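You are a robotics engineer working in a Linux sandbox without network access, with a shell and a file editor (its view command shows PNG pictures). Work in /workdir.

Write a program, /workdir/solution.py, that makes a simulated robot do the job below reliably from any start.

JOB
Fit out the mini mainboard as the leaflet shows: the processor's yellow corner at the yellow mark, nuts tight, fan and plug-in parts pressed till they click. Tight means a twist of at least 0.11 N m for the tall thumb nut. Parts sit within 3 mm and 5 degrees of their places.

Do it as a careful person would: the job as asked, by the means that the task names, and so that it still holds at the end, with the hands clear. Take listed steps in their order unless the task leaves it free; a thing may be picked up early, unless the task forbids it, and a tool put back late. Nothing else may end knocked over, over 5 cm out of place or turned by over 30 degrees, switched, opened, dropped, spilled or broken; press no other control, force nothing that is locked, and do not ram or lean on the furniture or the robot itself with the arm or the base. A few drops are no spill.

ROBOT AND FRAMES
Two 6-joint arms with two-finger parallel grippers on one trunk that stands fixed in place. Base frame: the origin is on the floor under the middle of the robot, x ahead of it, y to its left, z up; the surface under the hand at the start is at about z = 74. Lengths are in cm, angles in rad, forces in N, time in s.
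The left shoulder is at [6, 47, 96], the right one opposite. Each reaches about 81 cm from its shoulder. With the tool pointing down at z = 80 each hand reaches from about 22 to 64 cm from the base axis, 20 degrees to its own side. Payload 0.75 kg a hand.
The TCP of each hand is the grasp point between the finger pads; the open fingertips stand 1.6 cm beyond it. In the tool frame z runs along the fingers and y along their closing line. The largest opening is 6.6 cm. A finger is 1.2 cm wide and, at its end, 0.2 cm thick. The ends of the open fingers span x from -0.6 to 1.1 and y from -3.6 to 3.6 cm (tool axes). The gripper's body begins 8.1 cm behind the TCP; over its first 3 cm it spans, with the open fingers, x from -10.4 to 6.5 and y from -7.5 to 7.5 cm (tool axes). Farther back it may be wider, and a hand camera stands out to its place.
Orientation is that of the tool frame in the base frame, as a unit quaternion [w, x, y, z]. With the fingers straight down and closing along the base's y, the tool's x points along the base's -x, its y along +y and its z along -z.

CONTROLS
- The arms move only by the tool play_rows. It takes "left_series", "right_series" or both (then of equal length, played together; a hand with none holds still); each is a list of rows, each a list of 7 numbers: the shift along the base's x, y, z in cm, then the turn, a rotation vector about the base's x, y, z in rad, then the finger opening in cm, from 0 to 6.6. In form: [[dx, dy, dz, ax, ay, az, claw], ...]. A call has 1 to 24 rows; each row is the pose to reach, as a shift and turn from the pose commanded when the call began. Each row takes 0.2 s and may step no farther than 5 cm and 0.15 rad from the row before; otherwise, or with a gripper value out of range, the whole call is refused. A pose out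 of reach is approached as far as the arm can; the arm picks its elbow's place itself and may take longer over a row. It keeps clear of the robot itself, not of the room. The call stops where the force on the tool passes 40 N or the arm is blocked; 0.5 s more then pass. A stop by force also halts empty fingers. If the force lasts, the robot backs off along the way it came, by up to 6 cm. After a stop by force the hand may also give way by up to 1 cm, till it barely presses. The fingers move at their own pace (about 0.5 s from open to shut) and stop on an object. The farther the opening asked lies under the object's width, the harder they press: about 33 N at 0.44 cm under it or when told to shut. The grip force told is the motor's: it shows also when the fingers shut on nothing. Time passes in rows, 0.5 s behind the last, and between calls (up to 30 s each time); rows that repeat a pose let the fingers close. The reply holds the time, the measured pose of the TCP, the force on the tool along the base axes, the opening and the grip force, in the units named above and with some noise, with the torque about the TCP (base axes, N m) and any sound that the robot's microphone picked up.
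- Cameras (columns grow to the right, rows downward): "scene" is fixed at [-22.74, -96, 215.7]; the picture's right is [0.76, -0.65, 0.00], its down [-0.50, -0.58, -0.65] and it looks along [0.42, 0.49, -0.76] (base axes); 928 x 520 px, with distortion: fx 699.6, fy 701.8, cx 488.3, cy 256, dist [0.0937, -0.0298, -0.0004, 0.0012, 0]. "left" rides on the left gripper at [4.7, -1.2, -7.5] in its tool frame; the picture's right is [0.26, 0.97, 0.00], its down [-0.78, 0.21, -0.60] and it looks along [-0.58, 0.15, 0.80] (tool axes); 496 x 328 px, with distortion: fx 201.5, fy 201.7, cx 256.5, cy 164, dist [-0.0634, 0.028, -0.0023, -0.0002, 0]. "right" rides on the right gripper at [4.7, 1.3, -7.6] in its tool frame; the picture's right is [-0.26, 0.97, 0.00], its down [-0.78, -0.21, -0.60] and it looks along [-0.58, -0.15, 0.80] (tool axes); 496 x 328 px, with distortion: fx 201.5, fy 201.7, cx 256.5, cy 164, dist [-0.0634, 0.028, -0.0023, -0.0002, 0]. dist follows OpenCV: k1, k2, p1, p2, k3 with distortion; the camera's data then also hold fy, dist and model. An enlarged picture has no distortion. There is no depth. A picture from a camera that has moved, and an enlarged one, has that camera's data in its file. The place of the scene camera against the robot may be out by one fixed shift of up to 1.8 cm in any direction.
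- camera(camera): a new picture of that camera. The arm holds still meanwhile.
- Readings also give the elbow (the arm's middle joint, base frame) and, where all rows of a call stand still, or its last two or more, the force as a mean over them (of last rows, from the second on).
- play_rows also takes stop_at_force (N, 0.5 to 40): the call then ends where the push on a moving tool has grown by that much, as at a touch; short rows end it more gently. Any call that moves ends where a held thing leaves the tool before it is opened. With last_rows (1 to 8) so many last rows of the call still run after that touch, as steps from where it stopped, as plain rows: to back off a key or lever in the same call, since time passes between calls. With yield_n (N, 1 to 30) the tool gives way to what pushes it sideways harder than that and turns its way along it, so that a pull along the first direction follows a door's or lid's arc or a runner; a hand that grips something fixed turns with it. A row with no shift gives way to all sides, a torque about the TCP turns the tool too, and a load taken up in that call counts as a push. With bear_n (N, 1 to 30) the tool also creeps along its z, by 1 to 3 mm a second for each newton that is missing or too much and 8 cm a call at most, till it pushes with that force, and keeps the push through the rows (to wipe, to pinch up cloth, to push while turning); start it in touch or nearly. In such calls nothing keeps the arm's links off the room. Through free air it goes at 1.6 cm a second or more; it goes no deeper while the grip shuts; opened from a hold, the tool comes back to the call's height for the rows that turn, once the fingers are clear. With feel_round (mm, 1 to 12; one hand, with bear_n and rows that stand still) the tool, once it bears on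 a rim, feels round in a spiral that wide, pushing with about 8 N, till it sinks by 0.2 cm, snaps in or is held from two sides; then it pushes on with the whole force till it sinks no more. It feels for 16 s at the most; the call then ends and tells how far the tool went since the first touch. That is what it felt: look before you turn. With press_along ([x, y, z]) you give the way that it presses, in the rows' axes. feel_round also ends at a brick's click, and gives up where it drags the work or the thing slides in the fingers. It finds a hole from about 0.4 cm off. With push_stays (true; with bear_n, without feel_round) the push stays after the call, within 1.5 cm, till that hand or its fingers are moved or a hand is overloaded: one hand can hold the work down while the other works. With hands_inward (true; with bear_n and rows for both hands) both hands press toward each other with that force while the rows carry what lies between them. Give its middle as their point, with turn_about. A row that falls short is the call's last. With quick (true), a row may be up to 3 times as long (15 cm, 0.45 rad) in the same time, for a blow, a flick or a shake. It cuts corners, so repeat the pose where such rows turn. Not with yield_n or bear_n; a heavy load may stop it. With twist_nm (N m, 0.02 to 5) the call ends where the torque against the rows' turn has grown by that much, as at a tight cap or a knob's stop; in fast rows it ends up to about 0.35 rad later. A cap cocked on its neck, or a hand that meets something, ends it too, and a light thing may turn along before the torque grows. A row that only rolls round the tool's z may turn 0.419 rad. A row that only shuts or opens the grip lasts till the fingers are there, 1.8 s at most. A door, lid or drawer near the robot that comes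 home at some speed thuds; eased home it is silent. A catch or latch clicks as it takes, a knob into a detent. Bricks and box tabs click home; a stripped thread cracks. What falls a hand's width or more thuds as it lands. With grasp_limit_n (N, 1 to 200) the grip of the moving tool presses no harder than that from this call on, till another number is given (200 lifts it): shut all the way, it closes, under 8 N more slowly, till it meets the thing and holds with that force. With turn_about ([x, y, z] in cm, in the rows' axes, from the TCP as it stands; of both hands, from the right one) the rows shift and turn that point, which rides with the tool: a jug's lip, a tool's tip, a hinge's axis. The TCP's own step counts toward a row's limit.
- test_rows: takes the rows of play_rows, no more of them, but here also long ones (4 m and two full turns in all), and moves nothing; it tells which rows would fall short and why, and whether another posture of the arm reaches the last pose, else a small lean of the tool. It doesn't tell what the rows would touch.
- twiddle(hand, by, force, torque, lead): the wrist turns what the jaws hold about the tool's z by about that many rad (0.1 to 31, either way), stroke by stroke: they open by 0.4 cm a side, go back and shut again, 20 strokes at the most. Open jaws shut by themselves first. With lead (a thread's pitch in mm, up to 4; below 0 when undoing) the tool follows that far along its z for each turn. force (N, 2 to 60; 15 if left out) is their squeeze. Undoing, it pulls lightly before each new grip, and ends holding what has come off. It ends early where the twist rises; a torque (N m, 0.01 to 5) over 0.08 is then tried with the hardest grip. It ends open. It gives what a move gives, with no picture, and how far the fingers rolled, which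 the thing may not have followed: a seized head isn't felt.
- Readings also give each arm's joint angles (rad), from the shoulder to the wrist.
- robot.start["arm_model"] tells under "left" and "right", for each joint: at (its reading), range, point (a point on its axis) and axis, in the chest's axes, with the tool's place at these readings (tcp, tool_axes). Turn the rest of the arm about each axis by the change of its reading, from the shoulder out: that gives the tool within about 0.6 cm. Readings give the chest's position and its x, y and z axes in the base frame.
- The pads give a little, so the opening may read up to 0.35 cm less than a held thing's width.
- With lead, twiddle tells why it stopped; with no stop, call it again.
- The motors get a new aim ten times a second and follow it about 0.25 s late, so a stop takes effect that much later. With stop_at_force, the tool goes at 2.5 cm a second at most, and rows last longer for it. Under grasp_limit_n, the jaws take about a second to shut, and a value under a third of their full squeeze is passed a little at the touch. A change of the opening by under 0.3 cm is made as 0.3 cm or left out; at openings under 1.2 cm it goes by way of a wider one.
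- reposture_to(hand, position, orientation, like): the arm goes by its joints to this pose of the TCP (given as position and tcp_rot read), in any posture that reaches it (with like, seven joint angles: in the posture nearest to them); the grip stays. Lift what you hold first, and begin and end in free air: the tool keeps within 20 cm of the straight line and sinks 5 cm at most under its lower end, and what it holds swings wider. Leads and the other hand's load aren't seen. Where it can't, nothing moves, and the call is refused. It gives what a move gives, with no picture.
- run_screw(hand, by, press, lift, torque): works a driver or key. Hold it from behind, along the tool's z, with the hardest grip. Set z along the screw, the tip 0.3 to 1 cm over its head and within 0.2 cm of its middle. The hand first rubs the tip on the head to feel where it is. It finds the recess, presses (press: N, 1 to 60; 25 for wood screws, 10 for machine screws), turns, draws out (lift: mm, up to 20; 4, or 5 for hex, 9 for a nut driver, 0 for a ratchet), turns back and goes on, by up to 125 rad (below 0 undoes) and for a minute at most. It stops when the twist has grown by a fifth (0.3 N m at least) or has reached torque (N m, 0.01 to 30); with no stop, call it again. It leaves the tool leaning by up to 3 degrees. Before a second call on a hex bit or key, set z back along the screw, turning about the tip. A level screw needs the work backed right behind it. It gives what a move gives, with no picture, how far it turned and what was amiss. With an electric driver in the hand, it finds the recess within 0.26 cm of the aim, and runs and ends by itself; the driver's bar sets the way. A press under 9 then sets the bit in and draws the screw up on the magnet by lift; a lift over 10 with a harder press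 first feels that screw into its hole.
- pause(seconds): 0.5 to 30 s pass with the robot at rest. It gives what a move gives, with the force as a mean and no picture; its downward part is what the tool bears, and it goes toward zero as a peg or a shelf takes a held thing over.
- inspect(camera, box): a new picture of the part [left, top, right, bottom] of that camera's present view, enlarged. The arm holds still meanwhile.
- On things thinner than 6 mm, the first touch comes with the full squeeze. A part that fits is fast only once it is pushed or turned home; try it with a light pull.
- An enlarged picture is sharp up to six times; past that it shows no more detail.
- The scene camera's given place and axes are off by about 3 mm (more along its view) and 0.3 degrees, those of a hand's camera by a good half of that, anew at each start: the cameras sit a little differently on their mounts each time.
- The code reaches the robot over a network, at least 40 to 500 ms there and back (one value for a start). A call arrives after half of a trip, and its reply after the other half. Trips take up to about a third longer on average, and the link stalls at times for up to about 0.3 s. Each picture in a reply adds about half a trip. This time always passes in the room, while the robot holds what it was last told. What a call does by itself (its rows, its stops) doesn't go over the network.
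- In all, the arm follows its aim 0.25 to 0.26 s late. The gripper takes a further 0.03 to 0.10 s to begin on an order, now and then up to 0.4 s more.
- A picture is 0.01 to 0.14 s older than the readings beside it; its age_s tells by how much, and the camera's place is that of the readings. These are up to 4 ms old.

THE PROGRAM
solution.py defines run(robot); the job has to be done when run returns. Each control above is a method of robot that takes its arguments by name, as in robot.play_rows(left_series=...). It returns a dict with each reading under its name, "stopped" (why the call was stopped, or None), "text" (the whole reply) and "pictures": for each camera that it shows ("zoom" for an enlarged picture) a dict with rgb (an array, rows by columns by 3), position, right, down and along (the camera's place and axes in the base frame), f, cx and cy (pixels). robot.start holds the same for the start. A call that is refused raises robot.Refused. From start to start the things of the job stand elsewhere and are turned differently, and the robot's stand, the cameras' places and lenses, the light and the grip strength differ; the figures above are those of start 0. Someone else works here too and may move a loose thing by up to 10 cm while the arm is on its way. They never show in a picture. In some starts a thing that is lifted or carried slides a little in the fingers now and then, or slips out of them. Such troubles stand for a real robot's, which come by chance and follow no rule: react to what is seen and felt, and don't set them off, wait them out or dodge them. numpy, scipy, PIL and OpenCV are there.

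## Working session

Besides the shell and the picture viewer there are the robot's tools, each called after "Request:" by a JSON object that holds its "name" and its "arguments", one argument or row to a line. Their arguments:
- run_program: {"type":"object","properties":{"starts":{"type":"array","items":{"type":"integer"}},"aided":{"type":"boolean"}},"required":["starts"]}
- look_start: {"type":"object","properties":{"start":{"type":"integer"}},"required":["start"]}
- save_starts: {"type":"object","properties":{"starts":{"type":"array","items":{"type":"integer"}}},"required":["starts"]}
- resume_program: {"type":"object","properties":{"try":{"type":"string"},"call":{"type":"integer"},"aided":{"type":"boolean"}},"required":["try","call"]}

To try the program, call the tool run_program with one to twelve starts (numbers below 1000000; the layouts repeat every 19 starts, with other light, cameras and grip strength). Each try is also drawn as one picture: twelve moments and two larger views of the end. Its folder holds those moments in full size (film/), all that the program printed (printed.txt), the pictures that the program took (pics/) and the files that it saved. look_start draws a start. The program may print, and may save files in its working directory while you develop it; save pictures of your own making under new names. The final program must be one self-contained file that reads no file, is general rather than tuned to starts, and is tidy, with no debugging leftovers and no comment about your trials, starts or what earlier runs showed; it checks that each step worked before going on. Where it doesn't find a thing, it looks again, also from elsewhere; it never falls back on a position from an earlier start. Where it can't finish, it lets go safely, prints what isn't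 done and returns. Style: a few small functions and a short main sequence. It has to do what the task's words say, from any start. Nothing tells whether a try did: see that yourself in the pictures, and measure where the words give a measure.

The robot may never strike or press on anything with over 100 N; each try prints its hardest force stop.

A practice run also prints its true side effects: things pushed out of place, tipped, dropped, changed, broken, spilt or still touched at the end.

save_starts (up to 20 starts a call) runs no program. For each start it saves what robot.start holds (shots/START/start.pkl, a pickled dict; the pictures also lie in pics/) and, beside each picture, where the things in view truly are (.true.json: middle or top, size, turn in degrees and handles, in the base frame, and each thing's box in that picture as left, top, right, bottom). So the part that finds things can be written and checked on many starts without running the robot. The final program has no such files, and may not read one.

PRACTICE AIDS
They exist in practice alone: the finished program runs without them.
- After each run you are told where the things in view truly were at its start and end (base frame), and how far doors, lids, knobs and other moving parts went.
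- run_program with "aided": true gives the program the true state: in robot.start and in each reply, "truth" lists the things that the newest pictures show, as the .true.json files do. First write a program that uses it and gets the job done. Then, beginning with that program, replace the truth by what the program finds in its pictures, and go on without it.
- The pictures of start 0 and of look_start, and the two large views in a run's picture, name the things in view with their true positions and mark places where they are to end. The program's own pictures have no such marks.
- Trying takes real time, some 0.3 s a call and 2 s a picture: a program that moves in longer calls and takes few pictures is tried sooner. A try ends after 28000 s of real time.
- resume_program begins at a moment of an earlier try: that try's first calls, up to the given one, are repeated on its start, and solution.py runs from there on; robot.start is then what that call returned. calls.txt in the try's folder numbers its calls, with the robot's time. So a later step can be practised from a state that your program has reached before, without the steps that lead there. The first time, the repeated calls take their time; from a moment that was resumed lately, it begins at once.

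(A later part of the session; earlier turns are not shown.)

```bash
cd /workdir; cat src/5_find* src/6_calibrate* src/7_world*
```

```text
CELL = .4
UP, SIDE = np.zeros(3), Y * np.pi / 2
LIES = {  # turn, height, count and fold of the turns about the vertical; easy kinds and usual ways to lie come first
    'memory': [(UP, .6, 18, 2), (SIDE, 0, 36, 1)], 'peg rack': [(UP, 0, 24, 2)], 'memory rack': [(UP, 0, 16, 2)],
    'drive': [(UP, 0, 16, 2)], 'radio': [(UP, 0, 12, 2)], 'fan': [(UP, 0, 6, 4)], 'cooler': [(UP, 0, 16, 2)],
    'stand': [(UP, 0, 6, 4)], 'processor': [(UP, 0, 24, 1)], 'heat sink': [(UP, 0, 12, 2)],
    'spacer': [(UP, 0, 1, 1), (SIDE, 0, 6, 2)], 'nut': [(SIDE, 0, 20, 1), (UP, 0, 1, 1), (2 * SIDE, 0, 1, 1)]}
HINTS = {('memory', 'memory rack'): [pose((x, 0, -.6)) for x in (-2.1, 2.1)],
         ('stand', 'processor'): pose(Z * 1.4) @ turns(4), ('peg rack', 'nut'): [pose((0, y, .74)) for y in PEGS]}


class Relief:
    """The heights of a scene on a fine grid: as they are, and widened by each of the margins."""
    ORIGIN, STEP, MARGINS = np.array([-10, -90]), .2, np.array([0, .2, .6, 1.2])

    def __init__(self, scene, floor=TABLE):
        self.heights = np.full((4, 550, 900), floor, np.float32)
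        for solids, T in scene:
            for solid in solids:
                self.paint(solid, T)
        for k, cells in enumerate(np.rint(self.MARGINS / self.STEP).astype(int)):
            disc = cv2.getStructuringElement(cv2.MORPH_ELLIPSE, (2 * cells + 1,) * 2)
            self.heights[k] = cv2.dilate(self.heights[0], disc) + max(0, self.MARGINS[k] - .2)

    def cells(self, points):
        cell = np.rint((points[..., :2] - self.ORIGIN) / self.STEP).astype(int)
        return np.moveaxis(np.clip(cell, 0, np.array(self.heights.shape[1:]) - 1), -1, 0)

    def paint(self, solid, T):
        rows, columns = (np.arange(c.min(), c.max() + 1) for c in self.cells(apply(T, solid.corners)))
        normals = solid.planes[:, :3] @ T[:3, :3].T
        beyond = (grid(rows, columns) * self.STEP + self.ORIGIN) @ normals[:, :2].T + solid.planes[:, 3] - normals @ T[:3, 3]
        up = normals[:, 2] > -1e-6
        z = (.05 - beyond) / np.where(up, np.maximum(normals[:, 2], 1e-6), normals[:, 2])
        top, patch = z[..., up].min(-1), (0, *np.ix_(rows, columns))
        self.heights[patch] = np.maximum(self.heights[patch], (top - .05) * (top > z[..., ~up].max(-1)))

    def at(self, points, margin=0):
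        return self.heights[(margin, *self.cells(points))]

    def depth(self, poses, points, margins):
        """For each pose, how far the deepest of the points lies within things, or within its margin about them."""
        depths = [[]]
        for first in range(0, len(poses), 500):
            placed = points @ poses[first:first + 500, :3, :3].transpose(0, 2, 1) + poses[first:first + 500, None, :3, 3]
            depths.append((self.at(placed, margins) - placed[..., 2]).max(1))
        return np.concatenate(depths)


class Backdrop:
    """Knows where a view differs from the things that have been found so far."""

    def __init__(self, view, scene):
        self.view, self.shape = view, tuple((view.size[::-1] + 2) // 3)
        self.pixels = grid(*map(np.arange, self.shape)).reshape(-1, 2)[:, ::-1] * 3.
        self.far, self.expected = np.full(len(self.pixels), np.inf), np.full((len(self.pixels), 3), np.nan)
        self.add([*scene, *view.covers])
        bare = (self.expected == 1).all(1)
        if bare.sum() > 500:
            view.rgb /= np.median(view.rgb[::3, ::3].reshape(-1, 3)[bare], 0)
        light = np.log(view.rgb.mean(2) + .15)
        ripple = cv2.GaussianBlur(light, (0, 0), .7) - cv2.GaussianBlur(light, (0, 0), 2)
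        self.rough = cv2.GaussianBlur(ripple ** 2, (0, 0), 1.5)[::3, ::3].ravel() / .06 ** 2
        self.seen = cv2.GaussianBlur(view.rgb, (0, 0), .7)[::3, ::3].reshape(-1, 3)

    def add(self, scene):
        for solids, T in scene:
            if len(solids) < 3 or self.view.shows(corners(solids, T)).any():
                far, colour, _ = trace(self.view, self.pixels, [(solids, T)])
                nearer = far < self.far
                self.far[nearer], self.expected[nearer] = far[nearer], colour[nearer]

    def seek(self, solids, glare=.4):
        """Rates each pixel by how much better the colours of a thing would explain it."""
        palette = {shade for s in solids if s.colour
                   for shade in (s.colour, s.sides or s.colour, tuple(np.minimum(np.add(s.colour, glare), 1.5)))}
        striking = self.rough + (np.maximum(self.seen.mean(1) - 1.2, 0) / .25) ** 2
        odd = np.minimum(mismatch(self.seen, self.expected) + striking * (self.expected == 1).all(1), 1)
        some = odd > .15
        miss = np.min([mismatch(self.seen[some], np.array(colour)) for colour in palette], 0)
        self.gain = np.where(np.isnan(odd), np.nan, -.3)
        self.gain[some] = odd[some] - np.minimum(1.5 * miss, 1.1) - .25


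def vote(backdrops, points):
    """The mean rating of the points over all views that show them; sharp views count most."""
    total, count = np.zeros(points.shape[:-1]), np.full(points.shape[:-1], 8.)
    for b in backdrops:
        shown = b.view.shows(points)
        column, row = np.rint(b.view.project(points[shown]) / 3).astype(int).T
        cell, distance = row * b.shape[1] + column, np.linalg.norm(points[shown] - b.view.T[:3, 3], axis=1)
        weight = (np.isfinite(b.gain[cell]) & (distance < b.far[cell] + 1)) * (b.view.f / distance) ** 3
        total[shown] += np.nan_to_num(b.gain[cell]) * weight
        count[shown] += weight
    return total / count


def resting(solids, turn=(0, 0, 0), height=0):
    """The pose of a thing that is turned like this and has its middle over the origin."""
    T = pose(turn=turn)
    return shifted(T, [*-middle(solids, T)[:2], height - corners(solids, T)[:, 2].min()])


def guesses(backdrops, solids, rests, seed):
    """Slides a thing's silhouette about the seed in each of the given poses. Gives the likeliest ones."""
    view = max((b.view for b in backdrops), key=lambda v: v.sharpness(seed[None])[0])
    size = np.ptp(corners(solids), axis=0).max()
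    steps = np.linspace(-1, 1, 11) * (.8 + .2 * size)
    shifts = grid(steps, steps, [0]).reshape(-1, 1, 3)
    disc = CHANCE.uniform(-.75, .75, (1200, 2)) * size * view.f / np.linalg.norm(seed - view.T[:3, 3])
    found = []
    for rest in rests:
        T = shifted(rest, seed * (1, 1, 0) + Z * TABLE)
        pixels = view.project(middle(solids, T)) + disc
        far, colour, _ = trace(view, pixels, [(solids, T)])
        hit = np.flatnonzero(np.isfinite(colour[:, 0]))
        if len(hit):
            points = view.T[:3, 3] + view.rays(pixels[hit[:70]]) * far[hit[:70], None]
            worth = vote(backdrops, points + shifts).mean(1) * len(hit)
            found.append((worth.max(), shifted(T, shifts[worth.argmax(), 0])))
    return [T for worth, T in sorted(found, key=lambda f: -f[0]) if worth > 0][:3]


def doubt_of(kind, T, shift, height):
    """How far a thing that rests at about this pose may be off it. Nuts lie at a slant."""
    solids, slant = SHAPES[kind], .2 if kind == 'nut' else .01
    return spread_about(T, pose(middle(solids, T)), (shift, shift, height + slant), (slant, slant, .1))


def refined(views, kind, T, scene):
    """Fits a thing in the views from the place that shows most of it, and if that fails, from the next best."""
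    points, places, tries = corners(SHAPES[kind], T), {}, [(T, 0)]
    points = points[np.r_[points.argmin(0), points.argmax(0)]]
    for view in views:
        if view.shows(points).any():
            places.setdefault(view.place, []).append(view)
    for together in sorted(places.values(), key=lambda some: -np.max([v.sharpness(points) for v in some], 0).sum())[:2]:
        if tries[-1][1] < .7:
            tries.append(fit(SHAPES[kind], T, doubt_of(kind, T, .4, .1), together, scene, 5))
    return max(tries, key=lambda t: t[1])


def find(backdrops, kind, area, scene, hints=()):
    """Looks for one more thing of a kind, first at the hinted poses. Gives its pose and how sure that is."""
    solids, views, relief = SHAPES[kind], [b.view for b in backdrops], Relief(scene)
    size = np.sort(np.ptp(corners(solids), axis=0))
    for b in backdrops:
        b.seek(solids)
    points = area + Z * middle(solids, resting(solids, *LIES[kind][0][:2]))[2]
    points[..., 2] += np.minimum(relief.at(area) - TABLE, 1.4) * (size[2] < 6)
    heat = cv2.GaussianBlur(np.maximum(vote(backdrops, points), 0), (0, 0), size[1] * .3 / CELL)
    tries = [(None, 0)] + [refined(views, kind, T, scene) for T in hints if vote(backdrops, middle(solids, T)[None]) > -.1]
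    for _ in range(6):
        seed = points.reshape(-1, 3)[heat.argmax()]
        if heat.max() < .05 or max(share for _, share in tries) > .75:
            break
        heat[np.linalg.norm(points - seed, axis=-1) < .6 * size[2] + .5] = 0
        near = [b for b in backdrops if b.view.shows(around(seed, size[2] * .3)).any()]
        support = np.median(relief.at(around(seed, 1), 1)) - TABLE
        for number, (turn, height, count, fold) in enumerate(LIES[kind]):
            for floor in {height, max(height, support * (.3 < support < 7))}:
                for T in guesses(near, solids, turns(count, fold) @ resting(solids, turn, floor), seed):
                    T, share = refined(views, kind, T, scene)
                    buried = relief.at(middle(solids, T), 1) > middle(solids, T)[2] + .3
                    tries.append((T, share - .25 * (number > 0) - .3 * buried))
    return max(tries, key=lambda t: t[1])


def find_table(views):
    """The pose of the middle of the bench's front edge: the one that has grey within its edges and none outside."""
    origin, step = np.array([10, -80]), .25
    area = grid(np.arange(origin[0], 90, step), np.arange(origin[1], 80, step), [TABLE])[:, :, 0]
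    total, count = 0, 1e-6
    for view in views:
        pixels = view.project(area)
        shown = view.inside(pixels, 2) & (pixels[..., 1] < .4 * view.size[1])
        total, count = total + shown * np.exp(-2 * mismatch(view.colours(pixels), np.ones(3))), count + shown
    grey = np.where(count > .5, total / count, .5)
    edge = np.array([(0, y, 1, 0) for y in np.linspace(-47, 47, 30)]
                    + [(x, side * TABLE_HALF, 0, -side) for x in np.linspace(2, 20, 10) for side in (-1, 1)])
    places, tries = grid(np.arange(15, 45, step), np.arange(-22, 22, step)).reshape(-1, 1, 2), []
    for yaw in np.linspace(-.05, .05, 11):
        worth = 0
        for inward in (-2, -.5, .5, 2):
            probes = places + (edge[:, :2] + inward * edge[:, 2:]) @ spin(Z, yaw)[:2, :2].T
            worth += np.sign(inward) * grey[tuple(np.rint((probes - origin) / step).astype(int).T)].mean(0)
        tries.append((pose((*places[worth.argmax(), 0], TABLE), Z * yaw), worth.max()))
    return max(tries, key=lambda t: t[1])[0]
OUTLOOKS = [(20, .15), (27, .2), (33, .28), (38, .42), (42, .6)]  # x, lean
BOARD_VIEWS = [(0, .2, 27), (.7, .1, 24), (-.7, .1, 24), (-.5, .3, 20), (.4, .3, 20), (0, 0, 19), (1.3, -.1, 21),
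               (-1.3, -.1, 21)]  # turn, lean, distance


def outlook(hand, number, aside=(0, 0, 0)):
    x, lean = OUTLOOKS[number]
    return upright(np.add([x, 30 * hand.sign, 108], aside), 0, lean) @ pose(turn=Z * .26 * hand.sign)


def aimed(hand, target, turn, lean, distance):
    """A tool pose, well over the bench and within reach, from which the camera sees the target beyond the fingers."""
    yaw = hand.bearing(target)
    eye = upright((0, 0, 0), yaw + turn, lean) @ hand.mount
    T = upright(target - unit(eye[:3, 2] - .3 * eye[:3, 1]) * distance - eye[:3, 3], yaw + turn, lean)
    T[2, 3] = max(T[2, 3], TABLE + 10)
    while hand.joints(T)[1] > 1.05:
        T = shifted(T, -spin(Z, yaw) @ X)
    return T


def bench_grey(view, white):
    pixels = view.rgb.reshape(-1, 3) * white
    grey = (np.ptp(pixels, axis=1) < .22 * pixels.max(1)) & (pixels.max(1) > 80) & (pixels.max(1) < 215)
    return np.median(pixels[grey], 0)


def fit_mount(hand):
    """Finds the camera's true place on the gripper from the fingers, at three openings. Tells whether it did."""
    views, sky = [], ([box(0, 0, 900, 900, 30, 31, (1, 1, 1), (1, 1, 1))], np.eye(4))
    for opening in (1.5, 4, OPEN):
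        hand.grip(opening)
        view = hand.look(apply(hand.pose, np.array([[0, y, z] for y in (-4.2, 4.2) for z in (-2.5, 2.5)])))
        view.T, view.covers, view.shape = hand.given_mount, [], finger_shape(hand.width)
        views.append(view)
    T, share = fit(None, np.eye(4), np.array([.2, .2, .2, .004, .004, .004]), views, [sky], rounds=4)
    hand.mount = inv(T) @ hand.given_mount
    return share > .6


def greenest(view):
    area = grid(np.arange(26, 60, CELL), np.arange(-28, 28, CELL), [TABLE + 1.4])[:, :, 0]
    backdrop = Backdrop(view, [BENCH])
    backdrop.seek([box(0, 0, 1, 1, 0, 1, GREEN)], glare=0)
    heat = cv2.GaussianBlur(np.maximum(vote([backdrop], area), 0), (0, 0), 5 / CELL, borderType=cv2.BORDER_CONSTANT)
    return area.reshape(-1, 3)[heat.argmax()]


def board_in(view, tool, parts=()):
    """Tries the board, with the parts on it, in every turn at the greenest place of a view."""
    solids, centre = [*BOARD, *parts], levelled(pose(greenest(view)), TABLE)
    tries = []
    for turn in turns(16):
        T = centre @ turn
        doubt = np.hstack([spread_about(T, tool, .5, .03), np.diag([1., 1., 0, 0, 0, .12])[:, [0, 1, 5]]])
        tries.append(fit(solids, T, doubt, [view], [BENCH], 4))
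    T = max(tries, key=lambda t: t[1])[0]
    tries = [fit(solids, T @ turn, spread_about(T @ turn, T, .4, .03), [view], [BENCH], 4) for turn in turns(4)]
    return max(tries, key=lambda t: t[1])


def locate_board(hand, parts=()):
    """Looks for the board from afar and then from near by."""
    for number in (1, 2, 0):
        hand.swing(outlook(hand, number))
        centre = greenest(hand.snap())
        hand.swing(aimed(hand, centre, *BOARD_VIEWS[0]))
        T, share = board_in(hand.look(around(centre, 17)), hand.pose, parts)
        if share > .55:
            return T
    raise Setback("the board wasn't found")


def fit_offsets(hands, sightings, board):
    """Finds the joint offsets of the arms and the board's pose that explain all sightings of the board."""
    def place(x):
        return nudged(levelled(board, TABLE), np.r_[x[0], x[1], 0, 0, 0, x[2]])

    def misfit(x):
        rows = [x[:3] / (5, 5, .2), x[3:] / .04]
        for hand, q, seen in sightings:
            tool = forward(hand.side, q + x[3:].reshape(-1, 6)[hands.index(hand)])
            rows.append(offset(tool, place(x) @ inv(seen)) / (.06, .06, .06, .004, .004, .004))
        return np.concatenate(rows)

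    x = least_squares(misfit, np.zeros(3 + 6 * len(hands)), loss='soft_l1', f_scale=3).x
    for hand, offsets in zip(hands, x[3:].reshape(-1, 6)):
        hand.offsets = offsets
    return place(x)


def calibrate(hands):
    """Learns the cameras' colours and mounts, and the arms' offsets from views of the board. Gives the board's pose."""
    for hand in hands:
        hand.swing(hand.home)
    sightings = []
    for hand in hands:
        for number in (1, 2, 3):
            hand.swing(outlook(hand, number))
            hand.white = bench_grey(hand.snap((.3, 0), .4), hand.white)
            if fit_mount(hand):
                break
        board = locate_board(hand)
        for count, place in enumerate(BOARD_VIEWS):
            if count:
                hand.swing(aimed(hand, board[:3, 3] + Z, *place))
            view = hand.look(corners(BOARD[:1], board))
            T, share = fit(BOARD, board, spread_about(board, hand.pose, *((.9, .05), (.4, .02))[count > 2]), [view], [BENCH], 6)
            sightings += [(hand, hand.q, inv(hand.pose) @ T)] * int(share > .55)
            board = fit_offsets(hands, sightings, board)
        hand.swing(hand.home)
        if sum(seer is hand for seer, *_ in sightings) < 5:
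            raise Setback(f"the {hand.side} arm couldn't be calibrated")
    return board
TILES = [((0, 0), 1), ((0, 0), .4), ((.3, 0), .4), ((.6, 0), .4)]


class Thing:
    """A part or a rack. `T` is its pose on the bench, or in the tool while it is held, or on the board once it is there."""

    def __init__(self, kind, T):
        self.kind, self.solids, self.T = kind, SHAPES[kind], T
        self.width, self.clicked = 0, False


class World:
    """What is known about the bench."""

    def __init__(self, robot):
        self.hands = [Hand(robot, side) for side in SHOULDERS]
        self.board = self.table = None
        self.fixed, self.loose, self.mounted, self.due = [], [], [], []
        self.board_lost, self.thing_lost, self.setbacks = False, True, 0

    def other(self, hand):
        return self.hands[hand is self.hands[0]]

    def parts(self, board, but=None):
        return [(thing.solids, board @ thing.T) for thing in self.mounted if thing is not but]

    def scene(self, but=None):
        return [*self.fixed, (BOARD, self.board), *self.parts(self.board, but),
                *((thing.solids, thing.T) for thing in self.loose if thing is not but)]


def register(world, hand, views, start=None):
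    """The board's pose as these views from one place show it, and the share of its edges found."""
    board = levelled(world.board, TABLE) if start is None else start
    doubt = spread_about(board, hand.pose, *((.4, .015) if start is None else (.1, .006)))
    return fit(BOARD, board, doubt, views, [(BENCH[0], board), *world.parts(board)], 5 if start is None else 3)


def overlook(world, hand, aside):
    """Views of one hand's half of the bench. Those that show the board are set right by it."""
    views = []
    hand.grip(1.2)
    for number in range(len(OUTLOOKS)):
        travel(world, hand, outlook(hand, number, aside))
        new = [hand.snap(*tile) for tile in TILES]
        board, share = register(world, hand, new)
        for view in new if share > .6 else ():
            right = levelled(world.board, TABLE) @ inv(board)
            view.T, view.covers = right @ view.T, [(solids, right @ T) for solids, T in view.covers]
        views += new
    travel(world, hand, hand.home)
    return views


def furnish(world, views):
    """Finds the bench's edges and the leaflet on its stand."""
    world.table = find_table(views[::len(TILES)])
    leaflet = world.table @ pose(X * 30.2)
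    for doubt, some in (((1.5, 2.5, 0, 0, 0, .03), views[::len(TILES)]), ((.5, .5, 0, 0, 0, .01), views)):
        leaflet, _ = fit(SHAPES['leaflet'], leaflet, np.array(doubt), some, [BENCH], 5)
    world.fixed = [([box(TABLE_DEPTH / 2, 0, TABLE_DEPTH / 2 - 1.2, TABLE_HALF - 1.2, -2, -.3, (1, 1, 1))], world.table),
                   ([box(TABLE_DEPTH + 3, 0, 3, 90, 0, 80)], world.table), (hidden(SHAPES['leaflet'], .4), leaflet)]


def take_stock(world, views):
    """Finds the racks and all parts that aren't on the board yet."""
    before, world.loose = world.loose, []
    backdrops = [Backdrop(view, world.scene()) for view in views]
    area = apply(world.table, grid(np.arange(0, TABLE_DEPTH, CELL), np.arange(-TABLE_HALF, TABLE_HALF, CELL), [0])[:, :, 0])
    kinds = [step.kind for step in world.due if step not in world.mounted] + ['memory rack', 'peg rack', 'stand']
    for kind in sorted(kinds, key=list(LIES).index):
        hints = [thing.T for thing in before if thing.kind == kind]
        hints += [thing.T @ hint for thing in world.loose for hint in HINTS.get((thing.kind, kind), ())]
        T, share = find(backdrops, kind, area, world.scene(), hints)
        if share > .45:
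            world.loose.append(Thing(kind, T))
            for backdrop in backdrops:
                backdrop.add([(SHAPES[kind], T)])


def survey(world):
    aside = CHANCE.uniform(-2, 2, 3) * bool(world.fixed)
    views = [view for hand in world.hands for view in overlook(world, hand, aside)]
    if not world.fixed:
        furnish(world, views)
    take_stock(world, views)
    world.thing_lost = False
```

```bash
cd /workdir; cat src/8_plan* src/9_moves*
```

```text
Hold = namedtuple('Hold', 'frame width half_across half_high leans')
Part = namedtuple('Part', 'fold holds rim inside free rest clicks')


def hold(yaw, width, low, high, half_across=9., leans=np.linspace(-.8, .8, 11)):
    """A band on two opposite faces of a part within which the fingertips may lie."""
    return Hold(pose(Z * (low + high) / 2, Z * yaw), width, half_across, (high - low) / 2, leans)


def square_holds(width, low, high):
    return [hold(0, width, low, high), hold(np.pi / 2, width, low, high)]


ALL_ROUND = np.linspace(-np.pi, np.pi, 40, endpoint=False)
PARTS = {  # heights over the seat: a miss lands at `rim`, a hit gets below `inside`, is let go at `free` and stays below `rest`
    'processor': Part(1, square_holds(3.16, .28, .58), .19, .1, 0, .04, False),
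    'heat sink': Part(2, square_holds(2.6, .55, 1.69), .25, .19, 0, .17, True),
    'drive': Part(2, [hold(0, 2.2, .55, 1.2)], .25, .19, 0, .17, True),
    'radio': Part(2, [hold(0, 2.8, .35, .6), hold(np.pi / 2, 1.6, .35, .6)], .25, .19, 0, .17, True),
    'spacer': Part(24, [hold(0, 1.23, .3, 1.2, .55, ALL_ROUND)], 2.6, 2.3, 1.5, .1, False),
    'cooler': Part(2, [hold(np.pi / 2, 5.4, 1.7, 2.79)], 1.4, 1.1, .2, .1, False),
    'nut': Part(24, [hold(0, 1.97, 1.95, 3.45, .7, ALL_ROUND), Hold(pose(Z * 1.65, X * np.pi / 2), 3.3, .55, .5, [0])],
                1.24, 1.05, .65, .8, False),
    'fan': Part(4, [hold(0, 5, .45, 1.2)], .23, .18, 0, .17, True),
    'memory': Part(2, [hold(np.pi / 2, .68, 1.9, 3.2)], .74, .41, 0, .37, True)}
PLAY = .9  # how much wider than a part the fingers open
NUT_OPENING, PITCH = 3.1, .07


def grasp(hold, lean, flip=0):
    """The tool's pose in a part's frame, with the fingertips as deep in the hold as they may go."""
    c, s = abs(np.cos(lean)) + 1e-9, abs(np.sin(lean)) + 1e-9
    depth = min((hold.half_across - c / 2) / s, (hold.half_high - s / 2) / c)
    return hold.frame @ upright((0, 0, 0), 0, lean) @ pose(Z * (depth - TIP), Z * flip) @ inv(FINGERS)


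def gripper_points(opening):
    """Points on the gripper in the tool frame, each with the number of the margin that it should keep."""
    depths = TIP - np.array([0, .4, .9, 1.5, 2.2, 3, 4, 5.1, 6, 6.8])
    half, inner, outer = (np.interp(-depths, -FINGER_LEVELS[:, 0], FINGER_LEVELS[:, k]) for k in (1, 2, 3))
    fingers = [np.c_[u * half, side * (y + opening / 2), depths]
               for u in np.linspace(-1, 1, 5) for y in (inner, outer) for side in (-1, 1)]
    body = [grid(*(np.linspace(a, b, int((b - a) / 2.6) + 2) for a, b in zip(*solid.corners[[0, -1]]))).reshape(-1, 3)
            for solid in GRIPPER]
    points = np.vstack([apply(FINGERS, np.vstack(fingers)), *body])
    return points, 1 + (points[:, 2] < -1) + (points[:, 2] < -5.5)


def strain(hand, poses):
    """How awkward each tool pose is for the arm; infinite where it is out of reach."""
    q = np.array([hand.joints(shifted(poses, Z * up)) for up in (0, 5)])
    within = ((q > (-2.5, -1.5, .35, -2.4, .25, -2.9)) & (q < (2.5, 1.15, 2.9, 2.4, 2.05, 2.9))).all((0, 2))
    return np.where(within, np.maximum(q[0, :, 1] - .8, 0) * .5 + .05 * q[0, :, 3] ** 2 + .01 * q[0, :, 5] ** 2, np.inf)


def crowding(relief, poses, opening):
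    """How near the gripper comes to things in each tool pose; infinite where it would be well within them."""
    points, margins = gripper_points(opening)
    within, near = relief.depth(poses, points, 0), relief.depth(poses, points, margins)
    return np.where(within < 1, np.clip(near, 0, 1) + 8 * np.maximum(within, 0), np.inf)


def tilt(poses):
    return np.arccos(np.clip(-poses[..., 2, 2], -1, 1))


def costs(hands, relief, poses, opening, care):
    """The cost of each tool pose for each hand. `care` weighs a leaning tool."""
    total = np.full((len(hands), len(poses)), np.inf)
    some = np.flatnonzero((tilt(poses) < 1) & (np.abs(poses[:, 2, 1]) < .4))
    total[:, some] = [strain(hand, poses[some]) for hand in hands]
    some = np.flatnonzero(np.isfinite(total).any(0))
    total[:, some] += care[some] * tilt(poses[some]) ** 2 + 4 * poses[some, 2, 1] ** 2 + crowding(relief, poses[some], opening)
    return total


def free_spots(world, relief, radius):
    """Clear places on the bench where a part can be put down to be taken anew."""
    spots = apply(world.table, grid(np.arange(radius + 2, 32, 1.5), np.arange(-42, 42, 1.5), [0]).reshape(-1, 3))
    disc = grid(*[np.linspace(-1, 1, 13)] * 2, [0]).reshape(-1, 3)
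    disc = disc[np.linalg.norm(disc, axis=1) <= 1] * (radius + .8)
    spots, chosen = spots[relief.at(spots[:, None] + disc, 3).max(1) < TABLE + 1.2], []
    while len(spots) and len(chosen) < 10:
        chosen.append(spots[np.linalg.norm((spots - [30, 0, TABLE]) * (1.5, 1, 0), axis=1).argmin()])
        spots = spots[np.linalg.norm(spots - chosen[-1], axis=1) > 6]
    return chosen


class Route:
    """The cheapest way to bring a part to its seat: by one grasp, or by several with stops on the bench between them."""
    STOP = .7

    def __init__(self, world, step):
        self.world, part, solids = world, PARTS[step.kind], step.solids
        self.relief, self.twins = Relief(world.scene()), turns(part.fold)
        self.grasps = [(np.array([grasp(hold, lean, flip) for lean in hold.leans for flip in (0, np.pi)]), hold.width)
                       for hold in part.holds]
        rests = list(turns(24 // part.fold, part.fold) @ resting(solids))
        rests += list(turns(12) @ resting(solids, SIDE)) * (part.fold > 4)
        radius = np.linalg.norm(corners(solids, rests[-1])[:, :2], axis=1).max()
        self.places = np.array([shifted(levelled(world.board, TABLE) @ step.T, Z * part.free)]
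                               + [shifted(rest, spot) for spot in free_spots(world, self.relief, radius) for rest in rests])
        self.care = 1 + (np.arange(len(self.places)) == 0)
        cost = self.rate(self.relief, self.places, self.grasps, self.care).min(2)
        self.after_place = np.where(self.care > 1, 0, np.inf)
        for _ in range(4):
            self.after_grasp = (cost + self.after_place[:, None]).min(1)
            self.after_place[1:] = (cost + self.after_grasp[:, None]).min((0, 2))[1:] + self.STOP

    def rate(self, relief, places, grasps, care):
        """Costs by hand, place, twin of the part's pose there, and grasp."""
        rated = []
        for poses, width in grasps:
            tools = places[:, None, None] @ self.twins[:, None] @ poses
            cost = costs(self.world.hands, relief, tools.reshape(-1, 4, 4), width + PLAY, np.repeat(care, tools[0].size // 16))
            rated.append(cost.reshape(-1, *tools.shape[:3]))
        return np.concatenate(rated, -1)

    def take(self, thing):
        """The cost, the hand, the tool's pose in the part's frame and the width of the best grasp on a loose part."""
        relief = Relief(self.world.scene(thing), min(TABLE, corners(thing.solids, thing.T)[:, 2].min()))
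        tools = self.twins[:, None] @ np.concatenate([poses for poses, _ in self.grasps])
        cost = self.rate(relief, thing.T[None], self.grasps, [1])[:, 0] + self.after_grasp[:, None]
        cost += [.1 * np.minimum(angle(hand.pose, thing.T @ tools) * 8, 2) for hand in self.world.hands]
        cost += CHANCE.uniform(0, .15 * self.world.setbacks, cost.shape[::2])[:, None]
        hand, twin, number = np.unravel_index(cost.argmin(), cost.shape)
        widths = [width for poses, width in self.grasps for _ in poses]
        return cost.min(), self.world.hands[hand], tools[twin, number], widths[number]

    def put(self, hand, seat=True):
        """Whether the held part can go to its seat now, and the pose in which it is best let go."""
        grasps = [(inv(hand.held.T)[None], hand.width)]
        cost = self.rate(self.relief, self.places, grasps, self.care)[self.world.hands.index(hand), ..., 0]
        cost += (self.after_place if seat else np.where(self.care > 1, np.inf, 0))[:, None]
        if np.isinf(cost.min()):
            raise Setback(f'there is no place to put the {hand.held.kind}')
        place, twin = np.unravel_index(cost.argmin(), cost.shape)
        return place == 0, self.places[place] @ self.twins[twin]


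def best_press(world, step):
    """The hand and the tool's pose, in the part's frame, with which the shut fingers press on the middle of its top."""
    tools, top = [], corners(step.solids)[:, 2].max()
    for hold in PARTS[step.kind].holds:
        for lean in hold.leans:
            for twin in turns(2):
                T = twin @ levelled(hold.frame, 0) @ upright((0, 0, 0), 0, lean)
                tools.append(shifted(T, Z * top - apply(T, np.array([-.5 * np.sign(round(lean, 2)), 0, TIP]))) @ inv(FINGERS))
    poses = world.board @ step.T @ np.array(tools)
    cost = costs(world.hands, Relief(world.scene(step)), poses, 0, np.full(len(poses), 2))
    cost += [.1 * angle(hand.pose, poses) for hand in world.hands]
    hand, number = np.unravel_index(cost.argmin(), cost.shape)
    if np.isinf(cost.min()):
        raise Setback(f"the {step.kind} can't be pressed")
    return world.hands[hand], tools[number]


def best_stroke(world, step):
    """The hand and the row of tool poses, in the nut's frame, that turn it farthest with the least lean."""
    relief, best = Relief(world.scene(step)), (-np.inf, None, None)
    for lean in np.linspace(-.8, .8, 17):
        tools = turns(48)[::-1] @ grasp(hold(0, 0, 2.45, 3.3), lean)
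        poses = world.board @ step.T @ tools
        for hand, cost in zip(world.hands, costs(world.hands, relief, poses, NUT_OPENING, np.zeros(len(poses)))):
            q = hand.joints(poses)
            smooth = (cost < .9) & (np.roll(cost, -1) < .9) & (np.abs(np.roll(q, -1, 0) - q).max(1) < .35)
            lengths = [np.argmin([*np.roll(smooth, -first), False]) for first in range(len(poses))]
            worth = min(max(lengths), 22) / 22 - abs(lean) - .05 * (lean < 0) - .3 * cost[np.argmax(lengths)]
            if max(lengths) > 3 and worth > best[0]:
                best = worth, hand, np.roll(tools, -np.argmax(lengths), 0)[:max(lengths) + 1]
    if best[1] is None:
        raise Setback("the nut can't be turned")
    return best[1:]
def between(hand, A, B, step):
    """Joint angles, one set a row, that lead from one tool pose to another."""
    start, end = hand.joints(A), hand.joints(B)
    rows = max(np.linalg.norm(A[:3, 3] - B[:3, 3]) / step, np.abs(end - start).max() / .135, angle(A, B) / .135)
    return list(np.linspace(start, end, int(rows) + 2)[1:])


def travel(world, hand, T):
    """Moves to a pose: straight up, across where the gripper and its load clear everything, and straight down."""
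    points, relief, start = gripper_points(hand.opening)[0], Relief(world.scene()), hand.true(hand.wanted)
    if hand.held:
        load = corners(hand.held.solids)
        points = np.vstack([points, apply(hand.held.T, grid(*np.linspace(load.min(0), load.max(0), 7).T).reshape(-1, 3))])
    ways = []
    for extra, vias in (0, []), (3, []), (7, []), (3, [hand.home]), (10, [hand.home]):
        up, down = (shifted(end, Z * (np.clip(relief.depth(end[None], points, 3)[0] + 1.2, 0, 12) + extra)) for end in (start, T))
        across = [q for A, B in zip([up, *vias], [*vias, down]) for q in between(hand, A, B, 3.5)]
        ways.append((max(relief.depth(hand.true(np.array(across)), points, 3).max(), -.5), up, across, down))
    _, up, across, down = min(ways, key=lambda way: way[0])
    hand.trim = np.zeros(6)
    hand.play([*between(hand, start, up, 1.8), hand.joints(up), *across, hand.joints(down), *between(hand, down, T, 1.5)])


def park(world, hand):
    if np.linalg.norm(hand.pose[:3, 3] - hand.home[:3, 3]) > 3:
        travel(world, hand, hand.home)


def approach(world, hand, T):
    """Brings one hand to a pose over the board and the other to where it can watch."""
    watcher = world.other(hand)
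    if np.linalg.norm(hand.pose[:3, 3] - T[:3, 3]) > 12:
        park(world, watcher)
    travel(world, hand, T)
    post = aimed(watcher, T[:3, 3] * (1, 1, 0) + Z * (TABLE + 2), 0, .6, 38)
    if np.linalg.norm(watcher.pose[:3, 3] - post[:3, 3]) > 3:
        travel(world, watcher, post)


def yellowness(views, T):
    """How yellow the views are where the processor's yellow corner would be."""
    spot = apply(T, np.array([[-1., -1, .58], [-1.2, -.7, .58], [-.7, -1.2, .58]]))
    seen = [view.colours(view.project(spot)[None])[0][view.sharpness(spot) > 0] for view in views]
    red, green, blue = np.log(np.vstack(seen + [np.ones((1, 3))]) + .05).mean(0)
    return (red + green) / 2 - blue


def identify(world, thing, T, views):
    """Fits a loose part in close views, and settles the quarter turns that its outline leaves open."""
    scene, count = world.scene(thing), {'processor': 4, 'heat sink': 2, 'cooler': 2}.get(thing.kind, 1)
    tries = [fit(thing.solids, T @ turn, doubt_of(thing.kind, T @ turn, .2, .25), views, scene, 4) for turn in turns(4)[:count]]
    return max(tries, key=lambda t: t[1] + 3 * (thing.kind == 'processor' and yellowness(views, t[0])))


def review(world, hand, thing):
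    """Looks at a loose part and its neighbours from close by, and corrects their poses. Gives the views."""
    centre = middle(thing.solids, thing.T)
    views = [hand.look(around(centre, 11))]
    board, share = register(world, hand, views)
    world.board = board if share > .6 else world.board
    for other in world.loose:
        if other is not thing and np.linalg.norm(corners(other.solids, other.T) - centre, axis=1).min() < 8:
            T, share = fit(other.solids, other.T, doubt_of(other.kind, other.T, .3, .2), views, world.scene(other), 4)
            other.T = T if share > .6 else other.T
    T, share = fit(thing.solids, thing.T, doubt_of(thing.kind, thing.T, .5, .4), views, world.scene(thing), 5)
    for searched in (False, True):
        if share > .45:
            views[1:] = [hand.look(corners(hidden(thing.solids, .6), T))]
            T, share = identify(world, thing, T, views)
        if share > .55:
            thing.T = T
            return views
        if not searched:
            area = grid(*[np.arange(-12, 12, CELL)] * 2, [0])[:, :, 0] + (*centre[:2], TABLE)
            T, share = find([Backdrop(views[0], world.scene(thing))], thing.kind, area, world.scene(thing))
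    world.thing_lost = True
    raise Setback(f"the {thing.kind} isn't where it was seen")


def hover(world, step):
    """Brings a hand over the handiest part for a step, and plans the grasp on what it sees from there."""
    route, things = Route(world, step), [thing for thing in world.loose if thing.kind == step.kind]
    if not things:
        world.thing_lost = True
        raise Setback(f'no {step.kind} was found')
    thing = min(things, key=lambda thing: route.take(thing)[0])
    looked = None
    for _ in range(5):
        cost, hand, tool, width = route.take(thing)
        T = thing.T @ tool
        if np.isinf(cost):
            break
        if looked is hand and angle(T, hand.pose) < .3 and np.linalg.norm(T[:3, 3] - hand.pose[:3, 3]) < 9:
            return hand, thing, tool, width, views
        park(world, world.other(hand))
        travel(world, hand, shifted(T, 3.5 * Z - 3.5 * T[:3, 2]))
        hand.grip(min(width + 3, OPEN))
        looked, views = hand, review(world, hand, thing)
    raise Setback(f'no way was found to take the {step.kind}')


def fetch(world, step):
    """Takes a part for a step, and lifts it."""
    hand, thing, tool, width, views = hover(world, step)
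    hand.grip(min(width + PLAY, OPEN))
    tips = apply(thing.T @ tool @ FINGERS, Z * TIP)[2]
    above = corners(thing.solids, thing.T)[:, 2].max() - tips + 1.1
    hand.go(shifted(thing.T @ tool, Z * max(above, 4)))
    hand.settle(shifted(thing.T @ tool, Z * above), .2)
    views.append(hand.look(corners(hidden(thing.solids, .4), thing.T)))
    T, share = fit(thing.solids, thing.T, doubt_of(thing.kind, thing.T, .15, .2), views[1:], world.scene(thing), 4)
    if share < .45:
        raise Setback(f'the {thing.kind} has moved')
    thing.T = T
    for higher in (0, .15):
        hand.grip(min(width + PLAY, OPEN))
        if np.abs(hand.settle(shifted(T @ tool, Z * higher), .09)).max() > .4:
            raise Setback(f"the fingers didn't get down to the {thing.kind}")
        in_tool = inv(hand.pose) @ T
        hand.grip(0)
        if hand.width < width + .1:
            break
    if not -.38 < hand.width - width < .1:
        raise Setback(f"the {thing.kind} wasn't gripped as planned")
    world.loose.remove(thing)
    hand.held, thing.T, thing.width = thing, shifted(in_tool, -Y * apply(in_tool, middle(thing.solids))[1]), hand.width
    hand.go(shifted(hand.pose, Z * 4), .8)
    return hand


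def fit_held(world, hand, views):
    """Corrects the pose of the held part, which may have slid or tilted between the fingers."""
    thing, T = hand.held, hand.pose @ hand.held.T
    doubt = spread_about(T, hand.pose @ pose(Z * 1.2), (.22, .06, .22), (.015, .07, .02))
    T, share = fit(thing.solids, T, doubt, views, [(BENCH[0], world.board), *world.scene()], 5)
    if share < .35:
        raise Setback(f"the {thing.kind} wasn't seen in the fingers")
    thing.T = inv(hand.pose) @ T


def let_go(hand):
    """Opens the fingers without load on them and draws them up. Gives the part, with its pose on the bench."""
    hand.push(0 * Z)
    thing, hand.held = hand.held, None
    thing.T = hand.pose @ thing.T
    hand.grip(min(thing.width + PLAY, OPEN))
    hand.go(shifted(hand.pose, Z * 4), .8)
    return thing


def lay_down(world, hand, place):
    """Sets the held part down on a free spot of the bench."""
    park(world, world.other(hand))
    travel(world, hand, shifted(place @ inv(hand.held.T), Z * 2))
    fit_held(world, hand, [hand.look(corners(hidden(hand.held.solids, .5), hand.pose @ hand.held.T))])
    T = place @ inv(hand.held.T)
    hand.settle(shifted(T, Z * 1), .15)
    hand.go(shifted(T, Z * -.45), .2)
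    world.loose.append(let_go(hand))
```

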